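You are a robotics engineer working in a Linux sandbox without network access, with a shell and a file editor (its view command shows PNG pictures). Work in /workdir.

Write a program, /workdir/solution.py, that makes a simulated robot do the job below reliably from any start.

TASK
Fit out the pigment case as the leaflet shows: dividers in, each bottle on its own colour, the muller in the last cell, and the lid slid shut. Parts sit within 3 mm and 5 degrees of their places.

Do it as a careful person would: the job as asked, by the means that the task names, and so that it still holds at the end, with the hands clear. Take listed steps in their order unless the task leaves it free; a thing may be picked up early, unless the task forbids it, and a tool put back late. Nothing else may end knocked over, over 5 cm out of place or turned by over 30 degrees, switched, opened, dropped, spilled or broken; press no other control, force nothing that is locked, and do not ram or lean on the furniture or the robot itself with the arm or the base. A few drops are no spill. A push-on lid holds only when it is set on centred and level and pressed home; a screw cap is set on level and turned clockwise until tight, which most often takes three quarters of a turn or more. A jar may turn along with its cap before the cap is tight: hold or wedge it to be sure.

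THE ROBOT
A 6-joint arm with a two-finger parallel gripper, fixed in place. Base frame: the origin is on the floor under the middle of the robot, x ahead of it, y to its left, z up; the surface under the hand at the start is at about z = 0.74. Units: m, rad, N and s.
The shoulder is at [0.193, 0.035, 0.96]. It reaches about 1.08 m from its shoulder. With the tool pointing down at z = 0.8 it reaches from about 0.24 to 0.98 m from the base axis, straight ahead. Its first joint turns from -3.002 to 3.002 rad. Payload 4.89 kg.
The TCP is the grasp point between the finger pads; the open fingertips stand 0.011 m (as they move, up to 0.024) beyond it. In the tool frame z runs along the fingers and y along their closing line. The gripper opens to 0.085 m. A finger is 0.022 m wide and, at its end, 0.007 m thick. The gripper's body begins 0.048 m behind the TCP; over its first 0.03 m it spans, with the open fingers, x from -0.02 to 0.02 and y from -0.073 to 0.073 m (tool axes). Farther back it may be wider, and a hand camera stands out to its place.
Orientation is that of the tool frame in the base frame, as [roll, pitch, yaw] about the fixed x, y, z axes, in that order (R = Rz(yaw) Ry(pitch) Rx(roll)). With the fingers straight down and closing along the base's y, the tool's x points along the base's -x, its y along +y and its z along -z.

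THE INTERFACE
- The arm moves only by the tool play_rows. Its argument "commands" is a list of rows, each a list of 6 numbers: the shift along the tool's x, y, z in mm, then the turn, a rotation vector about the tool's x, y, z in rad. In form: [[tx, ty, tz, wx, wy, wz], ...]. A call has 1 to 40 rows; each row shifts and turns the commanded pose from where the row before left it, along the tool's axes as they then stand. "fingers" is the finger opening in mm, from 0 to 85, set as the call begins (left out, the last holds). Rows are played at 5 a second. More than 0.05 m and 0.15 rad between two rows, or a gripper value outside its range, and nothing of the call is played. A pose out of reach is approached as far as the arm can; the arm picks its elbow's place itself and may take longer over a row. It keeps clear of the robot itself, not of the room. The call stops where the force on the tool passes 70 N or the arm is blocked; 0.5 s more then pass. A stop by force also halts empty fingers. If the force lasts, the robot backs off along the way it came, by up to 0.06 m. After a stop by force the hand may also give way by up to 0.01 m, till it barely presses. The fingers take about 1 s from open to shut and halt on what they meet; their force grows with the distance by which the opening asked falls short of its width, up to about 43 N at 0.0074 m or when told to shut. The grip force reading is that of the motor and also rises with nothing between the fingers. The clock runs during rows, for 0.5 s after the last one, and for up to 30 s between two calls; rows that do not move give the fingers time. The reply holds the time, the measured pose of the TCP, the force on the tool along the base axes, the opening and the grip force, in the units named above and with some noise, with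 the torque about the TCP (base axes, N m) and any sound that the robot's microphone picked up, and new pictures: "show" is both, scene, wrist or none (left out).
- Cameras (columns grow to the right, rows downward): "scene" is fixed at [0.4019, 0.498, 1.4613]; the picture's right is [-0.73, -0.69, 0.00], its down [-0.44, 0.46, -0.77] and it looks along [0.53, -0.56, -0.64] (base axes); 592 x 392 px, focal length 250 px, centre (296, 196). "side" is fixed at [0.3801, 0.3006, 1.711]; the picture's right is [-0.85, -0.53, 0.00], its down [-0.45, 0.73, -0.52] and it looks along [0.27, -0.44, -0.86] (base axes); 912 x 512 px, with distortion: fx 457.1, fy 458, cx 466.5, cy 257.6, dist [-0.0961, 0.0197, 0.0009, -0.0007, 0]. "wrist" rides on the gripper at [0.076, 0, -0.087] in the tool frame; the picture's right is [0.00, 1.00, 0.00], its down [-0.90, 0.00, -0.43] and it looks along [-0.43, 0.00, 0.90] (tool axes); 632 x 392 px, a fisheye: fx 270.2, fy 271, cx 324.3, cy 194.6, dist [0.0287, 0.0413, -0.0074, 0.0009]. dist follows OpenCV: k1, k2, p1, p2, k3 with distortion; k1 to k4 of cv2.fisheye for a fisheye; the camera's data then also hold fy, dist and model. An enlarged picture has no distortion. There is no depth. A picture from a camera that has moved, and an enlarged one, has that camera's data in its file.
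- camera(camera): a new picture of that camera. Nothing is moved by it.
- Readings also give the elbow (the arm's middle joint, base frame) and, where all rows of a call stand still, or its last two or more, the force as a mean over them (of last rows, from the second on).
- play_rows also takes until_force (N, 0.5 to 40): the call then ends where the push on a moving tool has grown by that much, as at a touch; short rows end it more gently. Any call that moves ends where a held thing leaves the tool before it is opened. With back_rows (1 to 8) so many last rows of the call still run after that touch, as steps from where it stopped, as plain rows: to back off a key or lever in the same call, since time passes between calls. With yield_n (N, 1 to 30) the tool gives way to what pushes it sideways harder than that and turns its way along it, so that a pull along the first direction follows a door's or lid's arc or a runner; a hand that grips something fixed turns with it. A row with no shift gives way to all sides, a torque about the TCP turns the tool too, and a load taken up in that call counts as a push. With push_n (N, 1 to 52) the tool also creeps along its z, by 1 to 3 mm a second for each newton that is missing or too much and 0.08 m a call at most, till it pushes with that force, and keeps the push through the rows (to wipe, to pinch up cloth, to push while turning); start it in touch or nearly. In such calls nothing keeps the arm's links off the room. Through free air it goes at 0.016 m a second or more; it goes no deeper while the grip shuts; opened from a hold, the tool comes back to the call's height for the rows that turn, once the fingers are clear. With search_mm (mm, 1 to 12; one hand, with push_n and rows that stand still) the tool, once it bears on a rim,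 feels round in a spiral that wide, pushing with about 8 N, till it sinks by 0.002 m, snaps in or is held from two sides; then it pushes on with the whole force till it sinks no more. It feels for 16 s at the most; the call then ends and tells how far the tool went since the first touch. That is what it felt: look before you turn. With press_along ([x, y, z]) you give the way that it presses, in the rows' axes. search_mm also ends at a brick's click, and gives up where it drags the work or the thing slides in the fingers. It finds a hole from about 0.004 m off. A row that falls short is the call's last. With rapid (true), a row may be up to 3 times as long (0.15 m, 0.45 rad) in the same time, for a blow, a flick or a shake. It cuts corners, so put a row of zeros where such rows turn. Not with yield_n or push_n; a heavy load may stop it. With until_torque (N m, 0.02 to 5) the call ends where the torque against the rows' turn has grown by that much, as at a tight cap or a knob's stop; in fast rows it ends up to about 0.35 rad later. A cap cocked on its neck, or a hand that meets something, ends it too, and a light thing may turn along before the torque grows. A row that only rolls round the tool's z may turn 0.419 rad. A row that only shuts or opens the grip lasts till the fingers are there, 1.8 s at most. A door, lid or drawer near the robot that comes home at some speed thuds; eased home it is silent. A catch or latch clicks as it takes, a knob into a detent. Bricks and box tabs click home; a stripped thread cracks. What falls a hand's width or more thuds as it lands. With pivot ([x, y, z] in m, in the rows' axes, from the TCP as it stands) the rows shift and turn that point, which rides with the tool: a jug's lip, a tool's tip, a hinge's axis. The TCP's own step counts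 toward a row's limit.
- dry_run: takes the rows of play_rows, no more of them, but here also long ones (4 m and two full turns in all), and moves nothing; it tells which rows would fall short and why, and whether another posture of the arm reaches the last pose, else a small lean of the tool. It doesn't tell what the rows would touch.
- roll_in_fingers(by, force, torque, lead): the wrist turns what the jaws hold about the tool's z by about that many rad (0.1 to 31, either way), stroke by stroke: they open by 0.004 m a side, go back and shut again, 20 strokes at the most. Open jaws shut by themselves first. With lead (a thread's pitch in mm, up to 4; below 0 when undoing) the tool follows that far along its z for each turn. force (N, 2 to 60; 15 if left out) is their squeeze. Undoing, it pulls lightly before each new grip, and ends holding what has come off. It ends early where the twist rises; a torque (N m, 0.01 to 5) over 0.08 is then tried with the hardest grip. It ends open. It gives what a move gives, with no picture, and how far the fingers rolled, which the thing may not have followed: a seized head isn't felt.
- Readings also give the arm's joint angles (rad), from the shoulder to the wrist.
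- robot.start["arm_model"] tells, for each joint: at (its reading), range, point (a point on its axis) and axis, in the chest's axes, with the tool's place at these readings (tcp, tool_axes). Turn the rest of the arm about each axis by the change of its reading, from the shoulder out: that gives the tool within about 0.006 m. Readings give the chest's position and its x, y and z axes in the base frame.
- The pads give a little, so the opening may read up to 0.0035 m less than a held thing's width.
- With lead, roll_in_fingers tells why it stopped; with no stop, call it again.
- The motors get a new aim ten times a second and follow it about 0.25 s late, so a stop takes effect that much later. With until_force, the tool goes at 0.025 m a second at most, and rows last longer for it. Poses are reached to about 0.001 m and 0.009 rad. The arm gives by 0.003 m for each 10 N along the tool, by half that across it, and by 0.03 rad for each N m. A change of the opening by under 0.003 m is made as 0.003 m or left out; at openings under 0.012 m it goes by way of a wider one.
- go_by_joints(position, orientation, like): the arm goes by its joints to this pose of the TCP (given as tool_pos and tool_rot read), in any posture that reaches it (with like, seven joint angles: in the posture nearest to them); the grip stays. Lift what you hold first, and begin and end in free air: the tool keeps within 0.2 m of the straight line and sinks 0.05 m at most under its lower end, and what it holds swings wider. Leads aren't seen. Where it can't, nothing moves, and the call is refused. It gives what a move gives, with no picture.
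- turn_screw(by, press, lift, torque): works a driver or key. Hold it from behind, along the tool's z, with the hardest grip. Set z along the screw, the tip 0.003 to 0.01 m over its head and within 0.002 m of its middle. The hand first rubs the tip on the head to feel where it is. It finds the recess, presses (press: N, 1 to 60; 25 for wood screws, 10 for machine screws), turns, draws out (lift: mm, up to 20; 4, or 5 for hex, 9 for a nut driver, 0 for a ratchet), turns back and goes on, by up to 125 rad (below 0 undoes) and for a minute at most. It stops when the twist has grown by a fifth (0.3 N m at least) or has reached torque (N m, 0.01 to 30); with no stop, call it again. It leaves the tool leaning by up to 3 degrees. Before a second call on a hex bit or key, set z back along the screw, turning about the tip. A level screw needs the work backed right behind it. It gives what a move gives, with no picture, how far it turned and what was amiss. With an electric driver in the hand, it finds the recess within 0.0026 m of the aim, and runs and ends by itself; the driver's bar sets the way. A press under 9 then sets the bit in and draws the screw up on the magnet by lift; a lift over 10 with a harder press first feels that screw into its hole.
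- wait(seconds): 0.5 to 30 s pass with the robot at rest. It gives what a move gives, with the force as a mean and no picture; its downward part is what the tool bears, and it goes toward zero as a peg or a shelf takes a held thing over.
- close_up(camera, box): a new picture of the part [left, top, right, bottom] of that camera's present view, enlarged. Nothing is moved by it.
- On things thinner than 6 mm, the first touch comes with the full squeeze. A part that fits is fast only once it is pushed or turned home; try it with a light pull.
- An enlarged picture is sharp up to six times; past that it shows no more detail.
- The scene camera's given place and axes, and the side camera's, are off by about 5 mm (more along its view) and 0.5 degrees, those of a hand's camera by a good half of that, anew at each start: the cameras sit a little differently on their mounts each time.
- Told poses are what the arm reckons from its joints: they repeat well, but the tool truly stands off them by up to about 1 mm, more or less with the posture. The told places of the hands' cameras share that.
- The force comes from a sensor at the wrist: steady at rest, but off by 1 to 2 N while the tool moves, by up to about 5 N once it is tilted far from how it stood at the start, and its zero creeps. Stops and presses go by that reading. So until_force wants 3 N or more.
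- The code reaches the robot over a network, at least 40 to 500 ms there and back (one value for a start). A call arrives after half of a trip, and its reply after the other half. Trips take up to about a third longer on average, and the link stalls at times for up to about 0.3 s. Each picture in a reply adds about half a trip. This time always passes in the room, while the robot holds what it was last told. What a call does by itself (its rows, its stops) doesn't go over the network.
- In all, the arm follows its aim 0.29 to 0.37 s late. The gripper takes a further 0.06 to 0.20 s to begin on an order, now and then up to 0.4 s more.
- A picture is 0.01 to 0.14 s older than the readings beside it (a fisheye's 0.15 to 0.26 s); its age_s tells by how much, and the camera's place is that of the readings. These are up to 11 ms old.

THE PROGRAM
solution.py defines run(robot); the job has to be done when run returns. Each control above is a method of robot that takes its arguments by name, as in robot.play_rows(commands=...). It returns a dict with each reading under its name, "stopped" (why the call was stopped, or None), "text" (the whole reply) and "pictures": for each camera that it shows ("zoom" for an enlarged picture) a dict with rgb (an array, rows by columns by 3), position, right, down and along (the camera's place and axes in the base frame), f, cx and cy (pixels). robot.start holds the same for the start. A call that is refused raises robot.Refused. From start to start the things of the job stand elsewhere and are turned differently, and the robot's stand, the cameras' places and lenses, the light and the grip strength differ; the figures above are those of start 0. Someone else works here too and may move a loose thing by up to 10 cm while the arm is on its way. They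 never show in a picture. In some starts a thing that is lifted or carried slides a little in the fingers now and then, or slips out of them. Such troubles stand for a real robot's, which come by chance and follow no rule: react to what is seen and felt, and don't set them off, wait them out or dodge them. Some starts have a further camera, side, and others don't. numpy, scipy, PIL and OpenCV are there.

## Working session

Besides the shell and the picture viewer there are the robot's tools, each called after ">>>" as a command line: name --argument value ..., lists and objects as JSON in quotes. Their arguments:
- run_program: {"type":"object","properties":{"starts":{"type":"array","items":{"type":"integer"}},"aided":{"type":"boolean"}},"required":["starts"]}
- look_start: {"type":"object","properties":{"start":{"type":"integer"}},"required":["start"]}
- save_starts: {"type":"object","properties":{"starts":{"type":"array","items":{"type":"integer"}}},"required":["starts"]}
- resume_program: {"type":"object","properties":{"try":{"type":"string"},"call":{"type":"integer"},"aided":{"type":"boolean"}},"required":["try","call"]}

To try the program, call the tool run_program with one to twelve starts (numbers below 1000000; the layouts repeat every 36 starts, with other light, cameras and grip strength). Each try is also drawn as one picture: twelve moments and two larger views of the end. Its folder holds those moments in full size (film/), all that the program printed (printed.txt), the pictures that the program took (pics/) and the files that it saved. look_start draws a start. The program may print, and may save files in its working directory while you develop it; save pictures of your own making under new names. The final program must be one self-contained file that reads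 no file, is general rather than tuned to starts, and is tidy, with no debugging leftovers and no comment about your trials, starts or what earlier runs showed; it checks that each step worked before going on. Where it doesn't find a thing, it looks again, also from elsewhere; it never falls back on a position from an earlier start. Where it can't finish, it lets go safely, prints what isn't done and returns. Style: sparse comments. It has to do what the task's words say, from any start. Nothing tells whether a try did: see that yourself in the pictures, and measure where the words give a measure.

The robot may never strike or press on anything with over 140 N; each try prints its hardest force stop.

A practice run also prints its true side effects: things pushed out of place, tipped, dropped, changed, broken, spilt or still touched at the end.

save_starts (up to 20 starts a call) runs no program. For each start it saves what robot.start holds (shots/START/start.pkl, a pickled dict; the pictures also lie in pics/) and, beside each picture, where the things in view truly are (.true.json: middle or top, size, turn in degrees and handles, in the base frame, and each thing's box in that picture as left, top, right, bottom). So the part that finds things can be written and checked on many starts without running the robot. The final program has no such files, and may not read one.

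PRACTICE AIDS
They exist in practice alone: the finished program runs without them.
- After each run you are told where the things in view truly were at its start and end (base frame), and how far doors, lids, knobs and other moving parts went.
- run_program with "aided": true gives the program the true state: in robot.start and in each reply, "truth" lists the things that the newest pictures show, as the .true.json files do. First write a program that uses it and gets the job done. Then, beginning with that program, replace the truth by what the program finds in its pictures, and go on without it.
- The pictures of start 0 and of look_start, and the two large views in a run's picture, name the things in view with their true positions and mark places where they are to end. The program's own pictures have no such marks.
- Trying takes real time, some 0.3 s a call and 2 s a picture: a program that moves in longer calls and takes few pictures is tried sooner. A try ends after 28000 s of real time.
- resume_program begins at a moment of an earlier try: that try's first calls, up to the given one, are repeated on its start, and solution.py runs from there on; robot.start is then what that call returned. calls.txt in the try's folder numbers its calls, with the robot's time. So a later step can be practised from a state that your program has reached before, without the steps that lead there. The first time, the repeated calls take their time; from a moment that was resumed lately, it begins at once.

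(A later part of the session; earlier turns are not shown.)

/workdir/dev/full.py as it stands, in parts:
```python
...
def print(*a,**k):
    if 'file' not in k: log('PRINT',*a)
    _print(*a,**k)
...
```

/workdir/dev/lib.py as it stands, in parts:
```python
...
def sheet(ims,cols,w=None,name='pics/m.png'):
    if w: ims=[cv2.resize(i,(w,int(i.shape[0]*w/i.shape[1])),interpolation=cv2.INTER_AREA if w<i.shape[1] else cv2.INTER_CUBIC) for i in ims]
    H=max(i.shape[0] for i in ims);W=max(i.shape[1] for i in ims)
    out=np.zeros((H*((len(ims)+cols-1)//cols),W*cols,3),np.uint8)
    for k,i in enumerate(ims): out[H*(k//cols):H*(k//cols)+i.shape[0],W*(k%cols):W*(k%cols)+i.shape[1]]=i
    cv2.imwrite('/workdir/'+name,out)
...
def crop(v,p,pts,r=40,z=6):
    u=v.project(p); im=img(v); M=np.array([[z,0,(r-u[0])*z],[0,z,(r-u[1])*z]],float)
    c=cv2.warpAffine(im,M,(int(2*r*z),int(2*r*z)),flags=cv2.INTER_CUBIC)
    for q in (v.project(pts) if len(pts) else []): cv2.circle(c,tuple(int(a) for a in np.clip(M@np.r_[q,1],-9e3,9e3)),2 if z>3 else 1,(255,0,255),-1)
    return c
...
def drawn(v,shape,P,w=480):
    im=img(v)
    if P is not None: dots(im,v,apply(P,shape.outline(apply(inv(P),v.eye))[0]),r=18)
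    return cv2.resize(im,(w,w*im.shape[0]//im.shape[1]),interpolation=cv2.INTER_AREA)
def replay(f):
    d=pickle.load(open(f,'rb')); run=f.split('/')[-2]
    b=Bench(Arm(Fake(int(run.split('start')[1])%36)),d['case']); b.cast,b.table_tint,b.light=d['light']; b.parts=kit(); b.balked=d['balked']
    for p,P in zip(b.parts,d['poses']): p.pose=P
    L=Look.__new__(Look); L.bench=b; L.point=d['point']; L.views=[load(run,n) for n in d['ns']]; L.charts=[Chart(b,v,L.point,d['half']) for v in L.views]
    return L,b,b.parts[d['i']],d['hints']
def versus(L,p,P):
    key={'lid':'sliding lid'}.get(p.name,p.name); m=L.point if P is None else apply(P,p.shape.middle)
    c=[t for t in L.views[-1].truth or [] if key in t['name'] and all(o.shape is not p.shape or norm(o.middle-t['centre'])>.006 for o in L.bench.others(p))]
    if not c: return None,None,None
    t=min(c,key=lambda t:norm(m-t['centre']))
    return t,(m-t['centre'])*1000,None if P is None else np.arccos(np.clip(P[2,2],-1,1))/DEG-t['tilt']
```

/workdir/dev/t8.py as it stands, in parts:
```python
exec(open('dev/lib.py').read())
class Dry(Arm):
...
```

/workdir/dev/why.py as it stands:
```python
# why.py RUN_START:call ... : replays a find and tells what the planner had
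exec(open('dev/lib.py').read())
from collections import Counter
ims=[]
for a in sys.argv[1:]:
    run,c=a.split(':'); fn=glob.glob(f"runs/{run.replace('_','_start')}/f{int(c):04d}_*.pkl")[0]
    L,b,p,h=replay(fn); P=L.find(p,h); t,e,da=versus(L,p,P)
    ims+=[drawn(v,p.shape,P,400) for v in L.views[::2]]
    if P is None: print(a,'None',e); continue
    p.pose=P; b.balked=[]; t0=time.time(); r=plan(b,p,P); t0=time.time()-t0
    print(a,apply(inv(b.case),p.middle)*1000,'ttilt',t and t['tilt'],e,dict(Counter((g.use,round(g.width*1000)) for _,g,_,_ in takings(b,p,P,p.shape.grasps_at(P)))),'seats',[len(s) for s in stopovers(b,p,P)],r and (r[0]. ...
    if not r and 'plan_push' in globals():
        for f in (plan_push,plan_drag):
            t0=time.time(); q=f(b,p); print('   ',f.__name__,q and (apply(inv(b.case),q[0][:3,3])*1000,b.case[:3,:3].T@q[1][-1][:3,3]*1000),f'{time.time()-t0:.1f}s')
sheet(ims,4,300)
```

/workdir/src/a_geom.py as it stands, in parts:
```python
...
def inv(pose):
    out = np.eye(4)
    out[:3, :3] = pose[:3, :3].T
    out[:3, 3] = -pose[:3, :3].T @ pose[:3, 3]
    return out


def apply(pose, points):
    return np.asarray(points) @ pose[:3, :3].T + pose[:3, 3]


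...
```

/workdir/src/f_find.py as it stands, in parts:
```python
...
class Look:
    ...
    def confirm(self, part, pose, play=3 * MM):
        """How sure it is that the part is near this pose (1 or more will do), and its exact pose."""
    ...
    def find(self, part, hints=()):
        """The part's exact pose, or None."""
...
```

>>> run_program --starts '[112,113,114,116,117,118]' --aided true

```text
start 112: the program ran to its end; ended at 828 s after 365 calls; force stops 0; side effects: none; picture: runs/027_start112/film.png
truly, at the start (base frame, m): long divider middle [0.554, -0.17, 0.772], turned -90.0 degrees; short divider middle [0.779, -0.515, 0.772], turned -90.0 degrees; short divider middle [0.729, -0.515, 0.772], turned -90.0 degrees; short divider middle [0.679, -0.515, 0.772], turned -90.0 degrees; ultramarine bottle middle [0.604, 0.012, 0.778], turned -159.0 degrees; malachite bottle middle [0.644, 0.143, 0.778], turned 177.0 degrees; yellow ochre bottle middle [0.538, -0.024, 0.778], turned -4.0 degrees; cinnabar bottle middle [0.488, -0.234, 0.771], turned -135.0 degrees; vine black bottle middle [0.512, 0.103, 0.778], turned -35.0 degrees; chalk white bottle middle [0.794, 0.194, 0.778], turned 151.0 degrees; violet earth bottle middle [0.759, 0.085, 0.778], turned -90.0 degrees; stone muller middle [0.449, 0.195, 0.757], turned -58.0 degrees; sliding lid middle [0.579, -0.46, 0.773], turned -90.0 degrees; pigment case work board middle [0.659, -0.2, 0.752], turned -90.0 degrees; pigment case middle [0.699, -0.17, 0.79], turned -90.0 degrees
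truly, at the end (base frame, m): long divider middle [0.7, -0.17, 0.777], turned -90.0 degrees; short divider middle [0.699, -0.223, 0.777], turned 0.0 degrees; short divider middle [0.7, -0.17, 0.777], turned -180.0 degrees; short divider middle [0.7, -0.117, 0.777], turned -180.0 degrees; ultramarine bottle middle [0.604, 0.012, 0.778], turned -159.0 degrees; malachite bottle middle [0.644, 0.143, 0.778], turned 177.0 degrees; yellow ochre bottle middle [0.538, -0.024, 0.778], turned -4.0 degrees; cinnabar bottle middle [0.488, -0.234, 0.771], turned -135.0 degrees; vine black bottle middle [0.512, 0.103, 0.778], turned -35.0 degrees; chalk white bottle middle [0.794, 0.194, 0.778], turned 152.0 degrees; violet earth bottle middle [0.759, 0.085, 0.778], turned -90.0 degrees; stone muller middle [0.449, 0.195, 0.757], turned -58.0 degrees; sliding lid middle [0.58, -0.46, 0.773], turned -90.0 degrees; pigment case middle [0.7, -0.17, 0.79], turned -90.0 degrees; pigment case leaflet middle [0.919, -0.2, 0.873], turned -90.0 degrees; pigment case work board middle [0.659, -0.2, 0.752], turned -90.0 degrees
Not done: ultramarine, malachite, yellow ochre, cinnabar, vine black, chalk white, violet earth, muller, lid

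start 113: the program ran to its end; ended at 1813 s after 808 calls; force stops 0; side effects: none; picture: runs/027_start113/film.png
truly, at the start (base frame, m): long divider middle [0.654, -0.22, 0.772], turned -90.0 degrees; short divider middle [0.879, -0.565, 0.772], turned -90.0 degrees; short divider middle [0.829, -0.565, 0.772], turned -90.0 degrees; short divider middle [0.779, -0.565, 0.772], turned -90.0 degrees; ultramarine bottle middle [0.557, 0.02, 0.761], turned -88.0 degrees; malachite bottle middle [0.869, 0.211, 0.76], turned -7.0 degrees; yellow ochre bottle middle [0.793, 0.103, 0.778], turned 131.0 degrees; cinnabar bottle middle [0.556, -0.127, 0.76], turned 103.0 degrees; vine black bottle middle [0.774, -0.043, 0.778], turned -134.0 degrees; chalk white bottle middle [0.553, -0.046, 0.76], turned 123.0 degrees; violet earth bottle middle [0.908, 0.037, 0.778], turned -150.0 degrees; stone muller middle [0.611, 0.137, 0.778], turned -45.0 degrees; sliding lid middle [0.679, -0.51, 0.773], turned -90.0 degrees; pigment case middle [0.799, -0.22, 0.79], turned -90.0 degrees; pigment case work board middle [0.759, -0.25, 0.752], turned -90.0 degrees
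truly, at the end (base frame, m): long divider middle [0.8, -0.219, 0.777], turned 90.0 degrees; short divider middle [0.607, -0.229, 0.755], turned -117.0 degrees; short divider middle [0.8, -0.272, 0.777], turned 180.0 degrees; short divider middle [0.8, -0.166, 0.777], turned 180.0 degrees; ultramarine bottle middle [0.557, 0.02, 0.761], turned -88.0 degrees; malachite bottle middle [0.869, 0.211, 0.76], turned -7.0 degrees; yellow ochre bottle middle [0.793, 0.103, 0.778], turned 131.0 degrees; cinnabar bottle middle [0.555, -0.127, 0.76], turned 103.0 degrees; vine black bottle middle [0.774, -0.043, 0.778], turned -134.0 degrees; chalk white bottle middle [0.553, -0.046, 0.76], turned 123.0 degrees; violet earth bottle middle [0.908, 0.037, 0.778], turned -150.0 degrees; stone muller middle [0.611, 0.137, 0.778], turned -45.0 degrees; sliding lid middle [0.679, -0.51, 0.773], turned -90.0 degrees; pigment case middle [0.8, -0.22, 0.79], turned -90.0 degrees; pigment case work board middle [0.759, -0.25, 0.752], turned -90.0 degrees; pigment case leaflet middle [1.019, -0.25, 0.873], turned -90.0 degrees
Not done: short divider, ultramarine, malachite, yellow ochre, cinnabar, vine black, chalk white, violet earth, muller, lid

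start 114: the program ran to its end; ended at 733 s after 279 calls; force stops 0; side effects: none; picture: runs/027_start114/film.png
truly, at the start (base frame, m): long divider middle [0.377, -0.477, 0.772], turned -135.0 degrees; short divider middle [0.293, -0.88, 0.772], turned -135.0 degrees; short divider middle [0.257, -0.844, 0.772], turned -135.0 degrees; short divider middle [0.222, -0.809, 0.772], turned -135.0 degrees; ultramarine bottle middle [0.519, -0.325, 0.778], turned 126.0 degrees; malachite bottle middle [0.633, -0.491, 0.778], turned 130.0 degrees; yellow ochre bottle middle [0.607, -0.187, 0.778], turned 171.0 degrees; cinnabar bottle middle [0.556, -0.427, 0.778], turned 13.0 degrees; vine black bottle middle [0.728, -0.519, 0.771], turned -133.0 degrees; chalk white bottle middle [0.509, -0.2, 0.76], turned 58.0 degrees; violet earth bottle middle [0.768, -0.434, 0.778], turned 6.0 degrees; stone muller middle [0.639, -0.378, 0.778], turned -135.0 degrees; sliding lid middle [0.19, -0.699, 0.773], turned -135.0 degrees
truly, at the end (base frame, m): long divider middle [0.48, -0.578, 0.777], turned 45.0 degrees; short divider middle [0.443, -0.615, 0.777], turned 135.0 degrees; short divider middle [0.481, -0.578, 0.777], turned 135.0 degrees; short divider middle [0.518, -0.541, 0.777], turned -45.0 degrees; ultramarine bottle middle [0.519, -0.325, 0.778], turned 126.0 degrees; malachite bottle middle [0.633, -0.491, 0.778], turned 130.0 degrees; yellow ochre bottle middle [0.607, -0.188, 0.778], turned 171.0 degrees; cinnabar bottle middle [0.556, -0.427, 0.778], turned 13.0 degrees; vine black bottle middle [0.728, -0.519, 0.771], turned -133.0 degrees; chalk white bottle middle [0.509, -0.2, 0.76], turned 58.0 degrees; violet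 earth bottle middle [0.768, -0.434, 0.778], turned 6.0 degrees; stone muller middle [0.639, -0.378, 0.778], turned -135.0 degrees; sliding lid middle [0.19, -0.699, 0.773], turned -135.0 degrees; pigment case middle [0.48, -0.579, 0.79], turned -135.0 degrees; pigment case leaflet middle [0.614, -0.756, 0.873], turned -135.0 degrees; pigment case work board middle [0.431, -0.572, 0.752], turned -135.0 degrees
Not done: ultramarine, malachite, yellow ochre, cinnabar, vine black, chalk white, violet earth, muller, lid

start 116: the program ran to its end; ended at 462 s after 175 calls; force stops 0; side effects: none; picture: runs/027_start116/film.png
truly, at the start (base frame, m): long divider middle [0.554, -0.12, 0.772], turned -90.0 degrees; short divider middle [0.779, -0.465, 0.772], turned -90.0 degrees; short divider middle [0.729, -0.465, 0.772], turned -90.0 degrees; short divider middle [0.679, -0.465, 0.772], turned -90.0 degrees; ultramarine bottle middle [0.519, 0.132, 0.778], turned -19.0 degrees; malachite bottle middle [0.604, 0.111, 0.778], turned -103.0 degrees; yellow ochre bottle middle [0.692, 0.301, 0.761], turned -15.0 degrees; cinnabar bottle middle [0.549, 0.049, 0.778], turned -87.0 degrees; vine black bottle middle [0.83, 0.238, 0.771], turned 117.0 degrees; chalk white bottle middle [0.568, 0.229, 0.778], turned 61.0 degrees; violet earth bottle middle [0.795, 0.162, 0.778], turned -155.0 degrees; stone muller middle [0.691, 0.155, 0.778], turned -143.0 degrees; sliding lid middle [0.579, -0.41, 0.773], turned -90.0 degrees; pigment case middle [0.699, -0.12, 0.79], turned -90.0 degrees; pigment case work board middle [0.659, -0.15, 0.752], turned -90.0 degrees; pigment case leaflet middle [0.919, -0.15, 0.873], turned -90.0 degrees
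truly, at the end (base frame, m): long divider middle [0.7, -0.119, 0.777], turned -90.0 degrees; short divider middle [0.7, -0.172, 0.777], turned 0.0 degrees; short divider middle [0.699, -0.119, 0.777], turned 0.0 degrees; short divider middle [0.699, -0.067, 0.777], turned 180.0 degrees; ultramarine bottle middle [0.519, 0.132, 0.778], turned -19.0 degrees; malachite bottle middle [0.604, 0.111, 0.778], turned -103.0 degrees; yellow ochre bottle middle [0.692, 0.301, 0.761], turned -15.0 degrees; cinnabar bottle middle [0.549, 0.049, 0.778], turned -87.0 degrees; vine black bottle middle [0.83, 0.238, 0.771], turned 117.0 degrees; chalk white bottle middle [0.568, 0.229, 0.778], turned 61.0 degrees; violet earth bottle middle [0.795, 0.162, 0.778], turned -155.0 degrees; stone muller middle [0.691, 0.155, 0.778], turned -143.0 degrees; sliding lid middle [0.579, -0.41, 0.773], turned -90.0 degrees; pigment case middle [0.699, -0.119, 0.79], turned -90.0 degrees; pigment case leaflet middle [0.919, -0.15, 0.873], turned -90.0 degrees; pigment case work board middle [0.659, -0.15, 0.752], turned -90.0 degrees
Not done: ultramarine, malachite, yellow ochre, cinnabar, vine black, chalk white, violet earth, muller, lid

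start 117: the program ran to its end; ended at 583 s after 256 calls; force stops 0; side effects: none; picture: runs/027_start117/film.png
truly, at the start (base frame, m): long divider middle [0.413, -0.512, 0.772], turned -135.0 degrees; short divider middle [0.328, -0.915, 0.772], turned -135.0 degrees; short divider middle [0.293, -0.88, 0.772], turned -135.0 degrees; short divider middle [0.257, -0.844, 0.772], turned -135.0 degrees; ultramarine bottle middle [0.695, -0.369, 0.778], turned 103.0 degrees; malachite bottle middle [0.508, -0.265, 0.76], turned -117.0 degrees; yellow ochre bottle middle [0.604, -0.229, 0.772], turned 19.0 degrees; cinnabar bottle middle [0.651, -0.507, 0.778], turned 48.0 degrees; vine black bottle middle [0.641, -0.423, 0.778], turned -177.0 degrees; chalk white bottle middle [0.547, -0.394, 0.778], turned -8.0 degrees; violet earth bottle middle [0.784, -0.534, 0.771], turned -129.0 degrees; stone muller middle [0.786, -0.334, 0.772], turned 12.0 degrees; sliding lid middle [0.225, -0.735, 0.773], turned -135.0 degrees
truly, at the end (base frame, m): long divider middle [0.516, -0.614, 0.777], turned 45.0 degrees; short divider middle [0.478, -0.652, 0.777], turned -45.0 degrees; short divider middle [0.516, -0.615, 0.777], turned 135.0 degrees; short divider middle [0.553, -0.577, 0.777], turned -45.0 degrees; ultramarine bottle middle [0.695, -0.369, 0.778], turned 103.0 degrees; malachite bottle middle [0.508, -0.265, 0.76], turned -117.0 degrees; yellow ochre bottle middle [0.603, -0.229, 0.772], turned 19.0 degrees; cinnabar bottle middle [0.651, -0.507, 0.778], turned 48.0 degrees; vine black bottle middle [0.641, -0.423, 0.778], turned -177.0 degrees; chalk white bottle middle [0.547, -0.394, 0.778], turned -8.0 degrees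; violet earth bottle middle [0.784, -0.534, 0.771], turned -129.0 degrees; stone muller middle [0.786, -0.334, 0.772], turned 12.0 degrees; sliding lid middle [0.225, -0.735, 0.773], turned -135.0 degrees; pigment case middle [0.515, -0.615, 0.79], turned -135.0 degrees; pigment case work board middle [0.466, -0.608, 0.752], turned -135.0 degrees; pigment case leaflet middle [0.649, -0.791, 0.873], turned -135.0 degrees
Not done: ultramarine, malachite, yellow ochre, cinnabar, vine black, chalk white, violet earth, muller, lid

start 118: the program ran to its end; ended at 1844 s after 790 calls; force stops 0; side effects: none; picture: runs/027_start118/film.png
truly, at the start (base frame, m): long divider middle [0.704, -0.12, 0.772], turned -90.0 degrees; short divider middle [0.929, -0.465, 0.772], turned -90.0 degrees; short divider middle [0.879, -0.465, 0.772], turned -90.0 degrees; short divider middle [0.829, -0.465, 0.772], turned -90.0 degrees; ultramarine bottle middle [0.6, 0.186, 0.76], turned 88.0 degrees; malachite bottle middle [0.981, 0.159, 0.771], turned -81.0 degrees; yellow ochre bottle middle [0.818, 0.311, 0.76], turned -165.0 degrees; cinnabar bottle middle [0.744, 0.217, 0.778], turned -149.0 degrees; vine black bottle middle [0.858, 0.124, 0.778], turned 103.0 degrees; chalk white bottle middle [0.943, 0.242, 0.778], turned -85.0 degrees; violet earth bottle middle [0.743, -0.107, 0.778], turned 7.0 degrees; stone muller middle [0.67, 0.066, 0.778], turned -71.0 degrees; sliding lid middle [0.729, -0.41, 0.773], turned -90.0 degrees
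truly, at the end (base frame, m): long divider middle [0.849, -0.12, 0.777], turned 90.0 degrees; short divider middle [0.669, -0.122, 0.769], turned -89.0 degrees; short divider middle [0.849, -0.121, 0.777], turned 1.0 degrees; short divider middle [0.849, -0.067, 0.777], turned -180.0 degrees; ultramarine bottle middle [0.6, 0.186, 0.76], turned 88.0 degrees; malachite bottle middle [0.982, 0.159, 0.771], turned -82.0 degrees; yellow ochre bottle middle [0.818, 0.311, 0.76], turned -165.0 degrees; cinnabar bottle middle [0.744, 0.217, 0.778], turned -149.0 degrees; vine black bottle middle [0.858, 0.124, 0.778], turned 103.0 degrees; chalk white bottle middle [0.943, 0.242, 0.778], turned -85.0 degrees; violet earth bottle middle [0.743, -0.107, 0.778], turned 7.0 degrees; stone muller middle [0.67, 0.066, 0.778], turned -71.0 degrees; sliding lid middle [0.729, -0.41, 0.773], turned -90.0 degrees; pigment case middle [0.849, -0.12, 0.79], turned -90.0 degrees; pigment case work board middle [0.809, -0.15, 0.752], turned -90.0 degrees
Not done: short divider, ultramarine, malachite, yellow ochre, cinnabar, vine black, chalk white, violet earth, muller, lid
```

```bash
cd /workdir && W=1500 python3 dev/br.py 027
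```

```text
== 027_start112
"hing left the tool"@84 F(1,-145,12 t0) w5>0,0,0 
@101 long divider 22 "hing left the tool"@101 F(-4,-157,25 t90) w34>17,-64,98 F(1,-59,73 t90) w5>0,-145,-5 F(-1,-145,12 t0) w5>0,0,0 OK F(345,-21,12 t0) w5>-53,0,0 
@180 short divider 23 "hing left the tool"@180 F(145,-16,9 t0) w5>-53,0,0 OK F(344,28,12 t0) w5>0,0,0 
@219 short divider 6 "hing left the tool"@219 F(347,28,12 t0) w5>0,0,0 OK F(344,78,12 t0) w5>53,0,0 
@256 short divider 0 "hing left the tool"@256 F(346,79,12 t0) w5>53,0,0 "hing left the tool"@271 F(341,83,12 t0 !e2/t10@278) w5>53,0,0 "hing left the tool"@285 F(341,57,2 t115) w33>17,-71,46 "the grip missed"@299 F(345,58,8 t179) w5>122,-17,46 F(118,-2,46 t90) w5>0,-145,-5 F(-0,-146,12 t0) w5>53,0,0 OK "earth, muller, lid"@365
plain recoveries 0
== 027_start113
@87 long divider 1 "hing left the tool"@87 F(1,-145,12 t0) w5>0,0,0 OK F(345,-20,12 t0) w5>-53,0,0 
@130 short divider 21 "hing left the tool"@130 F(161,-18,-6 t90) drag(24,12,-0) F(165,-9,-6 t90) drag(18,6,-0) F(182,-4,-6 t90) w34>17,-71,46 F(-0,-67,45 t90) w5>0,-145,-5 F(0,-143,12 t0) w5>-53,0,0 OK F(345,29,12 t0) w5>0,0,0 
@236 short divider 13 "hing left the tool"@236 F(284,28,3 t87) w34>17,-71,46 F(-0,-68,45 t90) w5>0,-145,-5 F- F(-567,78,-13 t114 !e513/t0@293) w33>17,-71,46 "s not where it was"@295 F- F- F- F(-606,-359,-7 t16 !e606/t0@321) w5>0,0,0 "s not where it was"@323 F(-606,-361,-3 t0 !e606/t0@329) w5>0,0,0 "the grip missed"@336 F(-604,-364,-3 t0 !e603/t0@343) w5>0,0,0 "the grip missed"@350 F(-580,-357,68 t82 !e580/t0@357) w5>0,0,0 "the grip missed"@364 F(-608,-362,8 t11 !e608/t0@370) w5>0,0,0 "s not where it was"@372 F(-604,-348,-15 t81 !e604/t0@378) w34>-124,17,46 "the grip missed"@385 F(-588,-359,34 t109 !e588/t0@391) w34>122,17,46 "the grip missed"@398 F(-621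,-367,6 t0 !e621/t0@404) w5>0,0,0 "the grip missed"@411 F(-576,-366,34 t81 !e576/t0@418) w5>0,0,0 "the grip missed"@425 F(-768,-361,-6 t171 !e768/t0@432) w5>-17,-71,46 "s not where it was"@434 F(-682,-364,1 t12 !e682/t0@440) w5>0,0,0 "s not where it was"@442 F(-684,-361,1 t0 !e683/t0@448) w5>0,0,0 "the grip missed"@455 F(-647,-355,104 t121 !e647/t0@462) w34>122,17,46 "s not where it was"@464 F(-746,-363,-3 t0 !e746/t0@470) w5>0,0,0 "the grip missed"@477 F(-659,-363,4 t11 !e659/t0@484) w5>0,0,0 "s not where it was"@486 F(-589,-355,49 t74 !e589/t0@492) w5>0,0,0 "s not where it was"@494 F(-715,-361,1 t174 !e715/t0@500) w5>-17,-71,46 "the grip missed"@507 F(-837,-360,-7 t170 !e782/t0@513) w5>-17,-71,46 "s not where it was"@515 F(-757,-365,-3 t0 !e757/t0@521) w5>0,0,0 "the grip missed"@528 F(-802,-365,-0 t177 !e802/t0@535) w5>-17,-7 ...  go in"@688 F(-4,-117,-6 t90) drag(-138,6,0) F(-139,-110,-6 t90) w34>-17,-71,46 
@735 short divider 20 "hing left the tool"@735 F(-128,-123,-6 t90) w34>17,-71,46 F(0,-67,44 t90) w5>0,-145,-5 F(0,-145,13 t10 !e2/t0@785) w5>53,0,0 OK "earth, muller, lid"@808
plain recoveries 0
== 027_start114
@95 long divider 1 "hing left the tool"@95 F(1,-145,12 t0) w5>0,0,0 OK F(345,-20,12 t0) w5>-53,0,0 
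@142 short divider 15 "hing left the tool"@142 F(236,-11,-6 t90) w34>-17,-71,46 F(-1,-68,45 t90) w5>0,-145,-5 F(-3,-152,8 t158 !e7/t0@189) push(-96,-0,0) F(-83,-143,10 t9) w5>-53,0,0 OK F(345,30,12 t0) w5>0,0,0 "hing left the tool"@232 F(348,30,12 t0) w5>0,0,0 OK F(345,79,12 t0) w5>53,0,0 "earth, muller, lid"@279
plain recoveries 0
== 027_start116
@85 long divider 16 "hing left the tool"@85 F(-0,0,17 t0) OK F(345,-20,12 t0) w5>-53,0,0 
@107 short divider 6 "hing left the tool"@107 F(349,-20,12 t0) w5>-53,0,0 OK F(345,30,12 t0) w5>0,0,0 F(345,80,12 t0) w5>53,0,0 "earth, muller, lid"@175
plain recoveries 0
== 027_start117
@89 long divider 9 "hing left the tool"@89 F(2,-127,9 t0) w5>0,0,0 OK F(345,-21,12 t0) w5>-53,0,0 
@127 short divider 11 "hing left the tool"@127 F(294,-46,9 t0) w5>-53,0,0 OK F(345,30,12 t0) w5>0,0,0 F(345,79,12 t0) w5>53,0,0 
@189 short divider 27 "hing left the tool"@189 F(167,3,-6 t90) w34>122,17,46 F(119,-1,46 t90) w5>0,-145,-5 F(-0,-143,12 t11 !e2/t0@237) w5>53,0,0 OK "earth, muller, lid"@256
plain recoveries 0
== 027_start118
@89 long divider 17 "hing left the tool"@89 F(1,1,40 t12) w5>0,0,0 OK F(345,-22,12 t0) w5>-53,0,0 
@129 short divider 24 "hing left the tool"@129 F(147,-24,-6 t90) drag(36,18,-0) F(179,-8,-6 t90) w34>122,17,46 F(119,-1,46 t90) w5>0,-145,-5 F(-2,-143,12 t12 !e3/t0@189) w5>-53,0,0 OK F(345,29,12 t0) w5>0,0,0 
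@220 short divider 17 "hing left the tool"@220 F(215,-3,-6 t90) w34>-17,-71,46 F(0,-66,46 t90) w5>0,-145,-5 F(3,-144,12 t0) w5>0,0,0 OK F(346,79,12 t0) w5>0,-145,-5 
@301 short divider 11 "hing left the tool"@301 F(298,30,5 t92) w34>17,-71,46 F(-0,-68,45 t90) w5>0,-145,-5 F(-1,-145,12 t0 !e0/t180@350) w5>53,0,0 "it does not go in"@403 F(0,-143,12 t11 !e2/t180@418) w5>53,0,0 "it does not go in"@471 F(-0,-153,31 t149 !e20/t180@486) w5>-17,-71,46 "s not where it was"@488 F(0,-144,12 t0 !e1/t180@494) w5>53,0,0 "it does not go in"@550 F(-0,-143,11 t7 !e2/t180@567) w5>53,0,0 " place is not seen"@634 F(6,-218,10 t0 !e1/t180@659) w5>53,0,0 "s not where it was"@661 F(-3,-208,8 t0 !e8/t180@667) w5>53,0,0 "s not where it was"@669 F(10,-181,28 t167 !e30/t180@675) drag(0,-71,-0) F(8,-182,25 t167 !e30/t180@685) drag(0,-71,-0) F(4,-207,11 t8 !e8/t180@695) w5>53,0,0 "s not where it was"@697 F(19,-181,27 t165 !e30/t180@703) drag(0,-71,-0) F(20,-196,3 t15 !e18/t180@713) w5>53,0,0 "s not where it was"@715 F(24,-198,20 t18 !e16/t180@721) w5>53,0,0 "s not where it was"@723 F(12,-196,27 t9 !e18/t180@729) w5>53,0,0 "s not where it was"@731 F(2,-196,3 t16 !e18/t180@737) w5>53,0,0 "s not where it was"@739 F(19,-176,13 t14 !e34/t180@745) w5>53,0,0 "s not where it was"@747 F(-13,-190,24 t35 !e22/t180@753) w5>53,0,0 "s not where it was"@755 F(-3,-208,12 t0 !e8/t180@761) w5>53,0,0 "s not where it was"@763 F(2,-183,32 t168 !e29/t180@769) drag(0,-71,-0) F(2,-215,17 t9 !e9/t180@779) w5>53,0,0 "s not where it was"@781 F(4,-214,12 t0 !e3/t180@787) w5>53,0,0 "s not where it was"@789 FAIL "earth, muller, lid"@790
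plain recoveries 0
```

```bash
cd /workdir && grep -n "FIND" runs/027_start113/log.txt | sed -n 18,24p | cut -c1-150; python3 dev/why.py 027_113:284 027_113:293 027_113:321 027_118:332 027_118:350 027_118:659 2>&1 | cut -c1-200; grep FIND runs/027_start118/log.txt | sed -n 19,24p | cut -c1-150
```

```text
539:[243] FIND short divider at [283.8  28.4   3.3] tilt 87.2 ERR [ 1.  -0.9 -0.9] ttilt 85 2.6s
581:[263] FIND short divider at [ -0.1 -67.7  44.7] tilt 89.9 ERR [ 0.9 -0.1 -1.6] ttilt 90 2.6s
622:[283] FIND short divider None 2.3s
649:[293] FIND short divider at [-566.7   78.1  -12.6] tilt 114.1 ERR [ 78.6 512.6 -29.8] ttilt 0 2.2s
678:[301] FIND short divider None 2.3s
703:[309] FIND short divider None 2.7s
726:[315] FIND short divider None 2.0s
Traceback (most recent call last):
  File "/workdir/dev/why.py", line 6, in <module>
    run,c=a.split(':'); fn=glob.glob(f"runs/{run.replace('_','_start')}/f{int(c):04d}_*.pkl")[0]
                           ~~~~~~~~~~~~~~~~~~~~~~~~~~~~~~~~~~~~~~~~~~~~~~~~~~~~~~~~~~~~~~~~~~^^^
IndexError: list index out of range
[268] FIND short divider at [   2.7 -143.5   12. ] tilt 0.0 ERR [1.5 0.1 0.3] ttilt 0 2.7s
[292] FIND short divider at [345.5  78.7  12. ] tilt 0.0 ERR [-0.6  0.4  0.3] ttilt 0 2.7s
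[308] FIND short divider at [298.5  30.4   5.4] tilt 91.7 ERR [ 0.1  0.3 -0.3] ttilt 94 2.7s
[330] FIND short divider at [ -0.  -67.8  45.2] tilt 90.3 ERR [ 0.2  0.5 -0.5] ttilt 90 1.8s
[350] FIND short divider at [  -1.2 -145.    12. ] tilt 0.0 ERR [-0.   0.5  0.3] ttilt 180 2.1s
[418] FIND short divider at [   0.4 -143.1   12.5] tilt 11.4 ERR [ 2.1 -0.1  0.8] ttilt 180 2.0s
```

```bash
cd /workdir && cat > dev/fv.py <<'EOF'
# fv.py RUN_START:call ... : replays finds and shows all their views
exec(open('dev/lib.py').read())
import os
ims=[]
for a in sys.argv[1:]:
    run,c=a.split(':'); fn=glob.glob(f"runs/{run.replace('_','_start')}/f{int(c):04d}_*.pkl")[0]
    L,b,p,h=replay(fn); P=L.find(p,h); t,e,da=versus(L,p,P)
    R=int(os.environ.get('R',0))
    ims+=[cv2.resize(crop(v,np.array(t['centre']),[],R,3),(400,400),interpolation=cv2.INTER_AREA) if R else drawn(v,p.shape,P,400) for v in L.views]
    print(a,None if P is None else (apply(inv(b.case),apply(P,p.shape.middle))*1000,round(L.confirm(p,P)[0],2),L.note),t and t['tilt'],e,da and round(da),[(round(L.confirm(p,q)[0],2),L.note) for q in h])
sheet(ims,int(os.environ.get('C',6)),int(os.environ.get('S',260)))
EOF
python3 dev/fv.py 027_113:283 027_113:293 027_113:321 027_118:308 027_118:330 027_118:350 027_118:659 027_114:189 2>&1 | cut -c1-200
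```

```text
027_113:283 None 0 [-0.34 -0.24 -1.4 ] None [(np.float64(0.76), (0.84, 0.36))]
027_113:293 (array([-566.72,   78.11,  -12.59]), np.float64(1.0), (0.8, 0.57)) 0 [224.56 566.62 -24.81] 114 []
027_113:321 (array([-606.14, -359.08,   -6.99]), np.float64(1.16), (0.99, 0.64)) 0 [-212.63  605.95  -19.21] 16 []
027_118:308 (array([298.46,  30.44,   5.41]), np.float64(1.29), (0.98, 0.75)) 94 [ 0.08  0.27 -0.3 ] -2 [(np.float64(0.65), (0.71, 0.31))]
027_118:330 (array([ -0.01, -67.78,  45.24]), np.float64(1.34), (0.99, 0.79)) 90 [ 0.17  0.51 -0.46] 0 [(np.float64(1.31), (0.99, 0.76))]
027_118:350 (array([  -1.21, -145.  ,   12.  ]), np.float64(1.13), (0.96, 0.62)) 180 [-0.05  0.53  0.3 ] -180 [(np.float64(1.15), (0.96, 0.64))]
027_118:659 (array([   6.34, -217.52,    9.53]), np.float64(1.44), (0.96, 0.88)) 180 [ 0.12 -0.04  0.83] -180 [(np.float64(1.43), (0.97, 0.87))]
027_114:189 (array([  -3.27, -151.49,    8.2 ]), np.float64(1.29), (0.93, 0.76)) 0 [-2.56  6.73 -2.63] 158 [(np.float64(0.0), (0.0, 0.84))]
```

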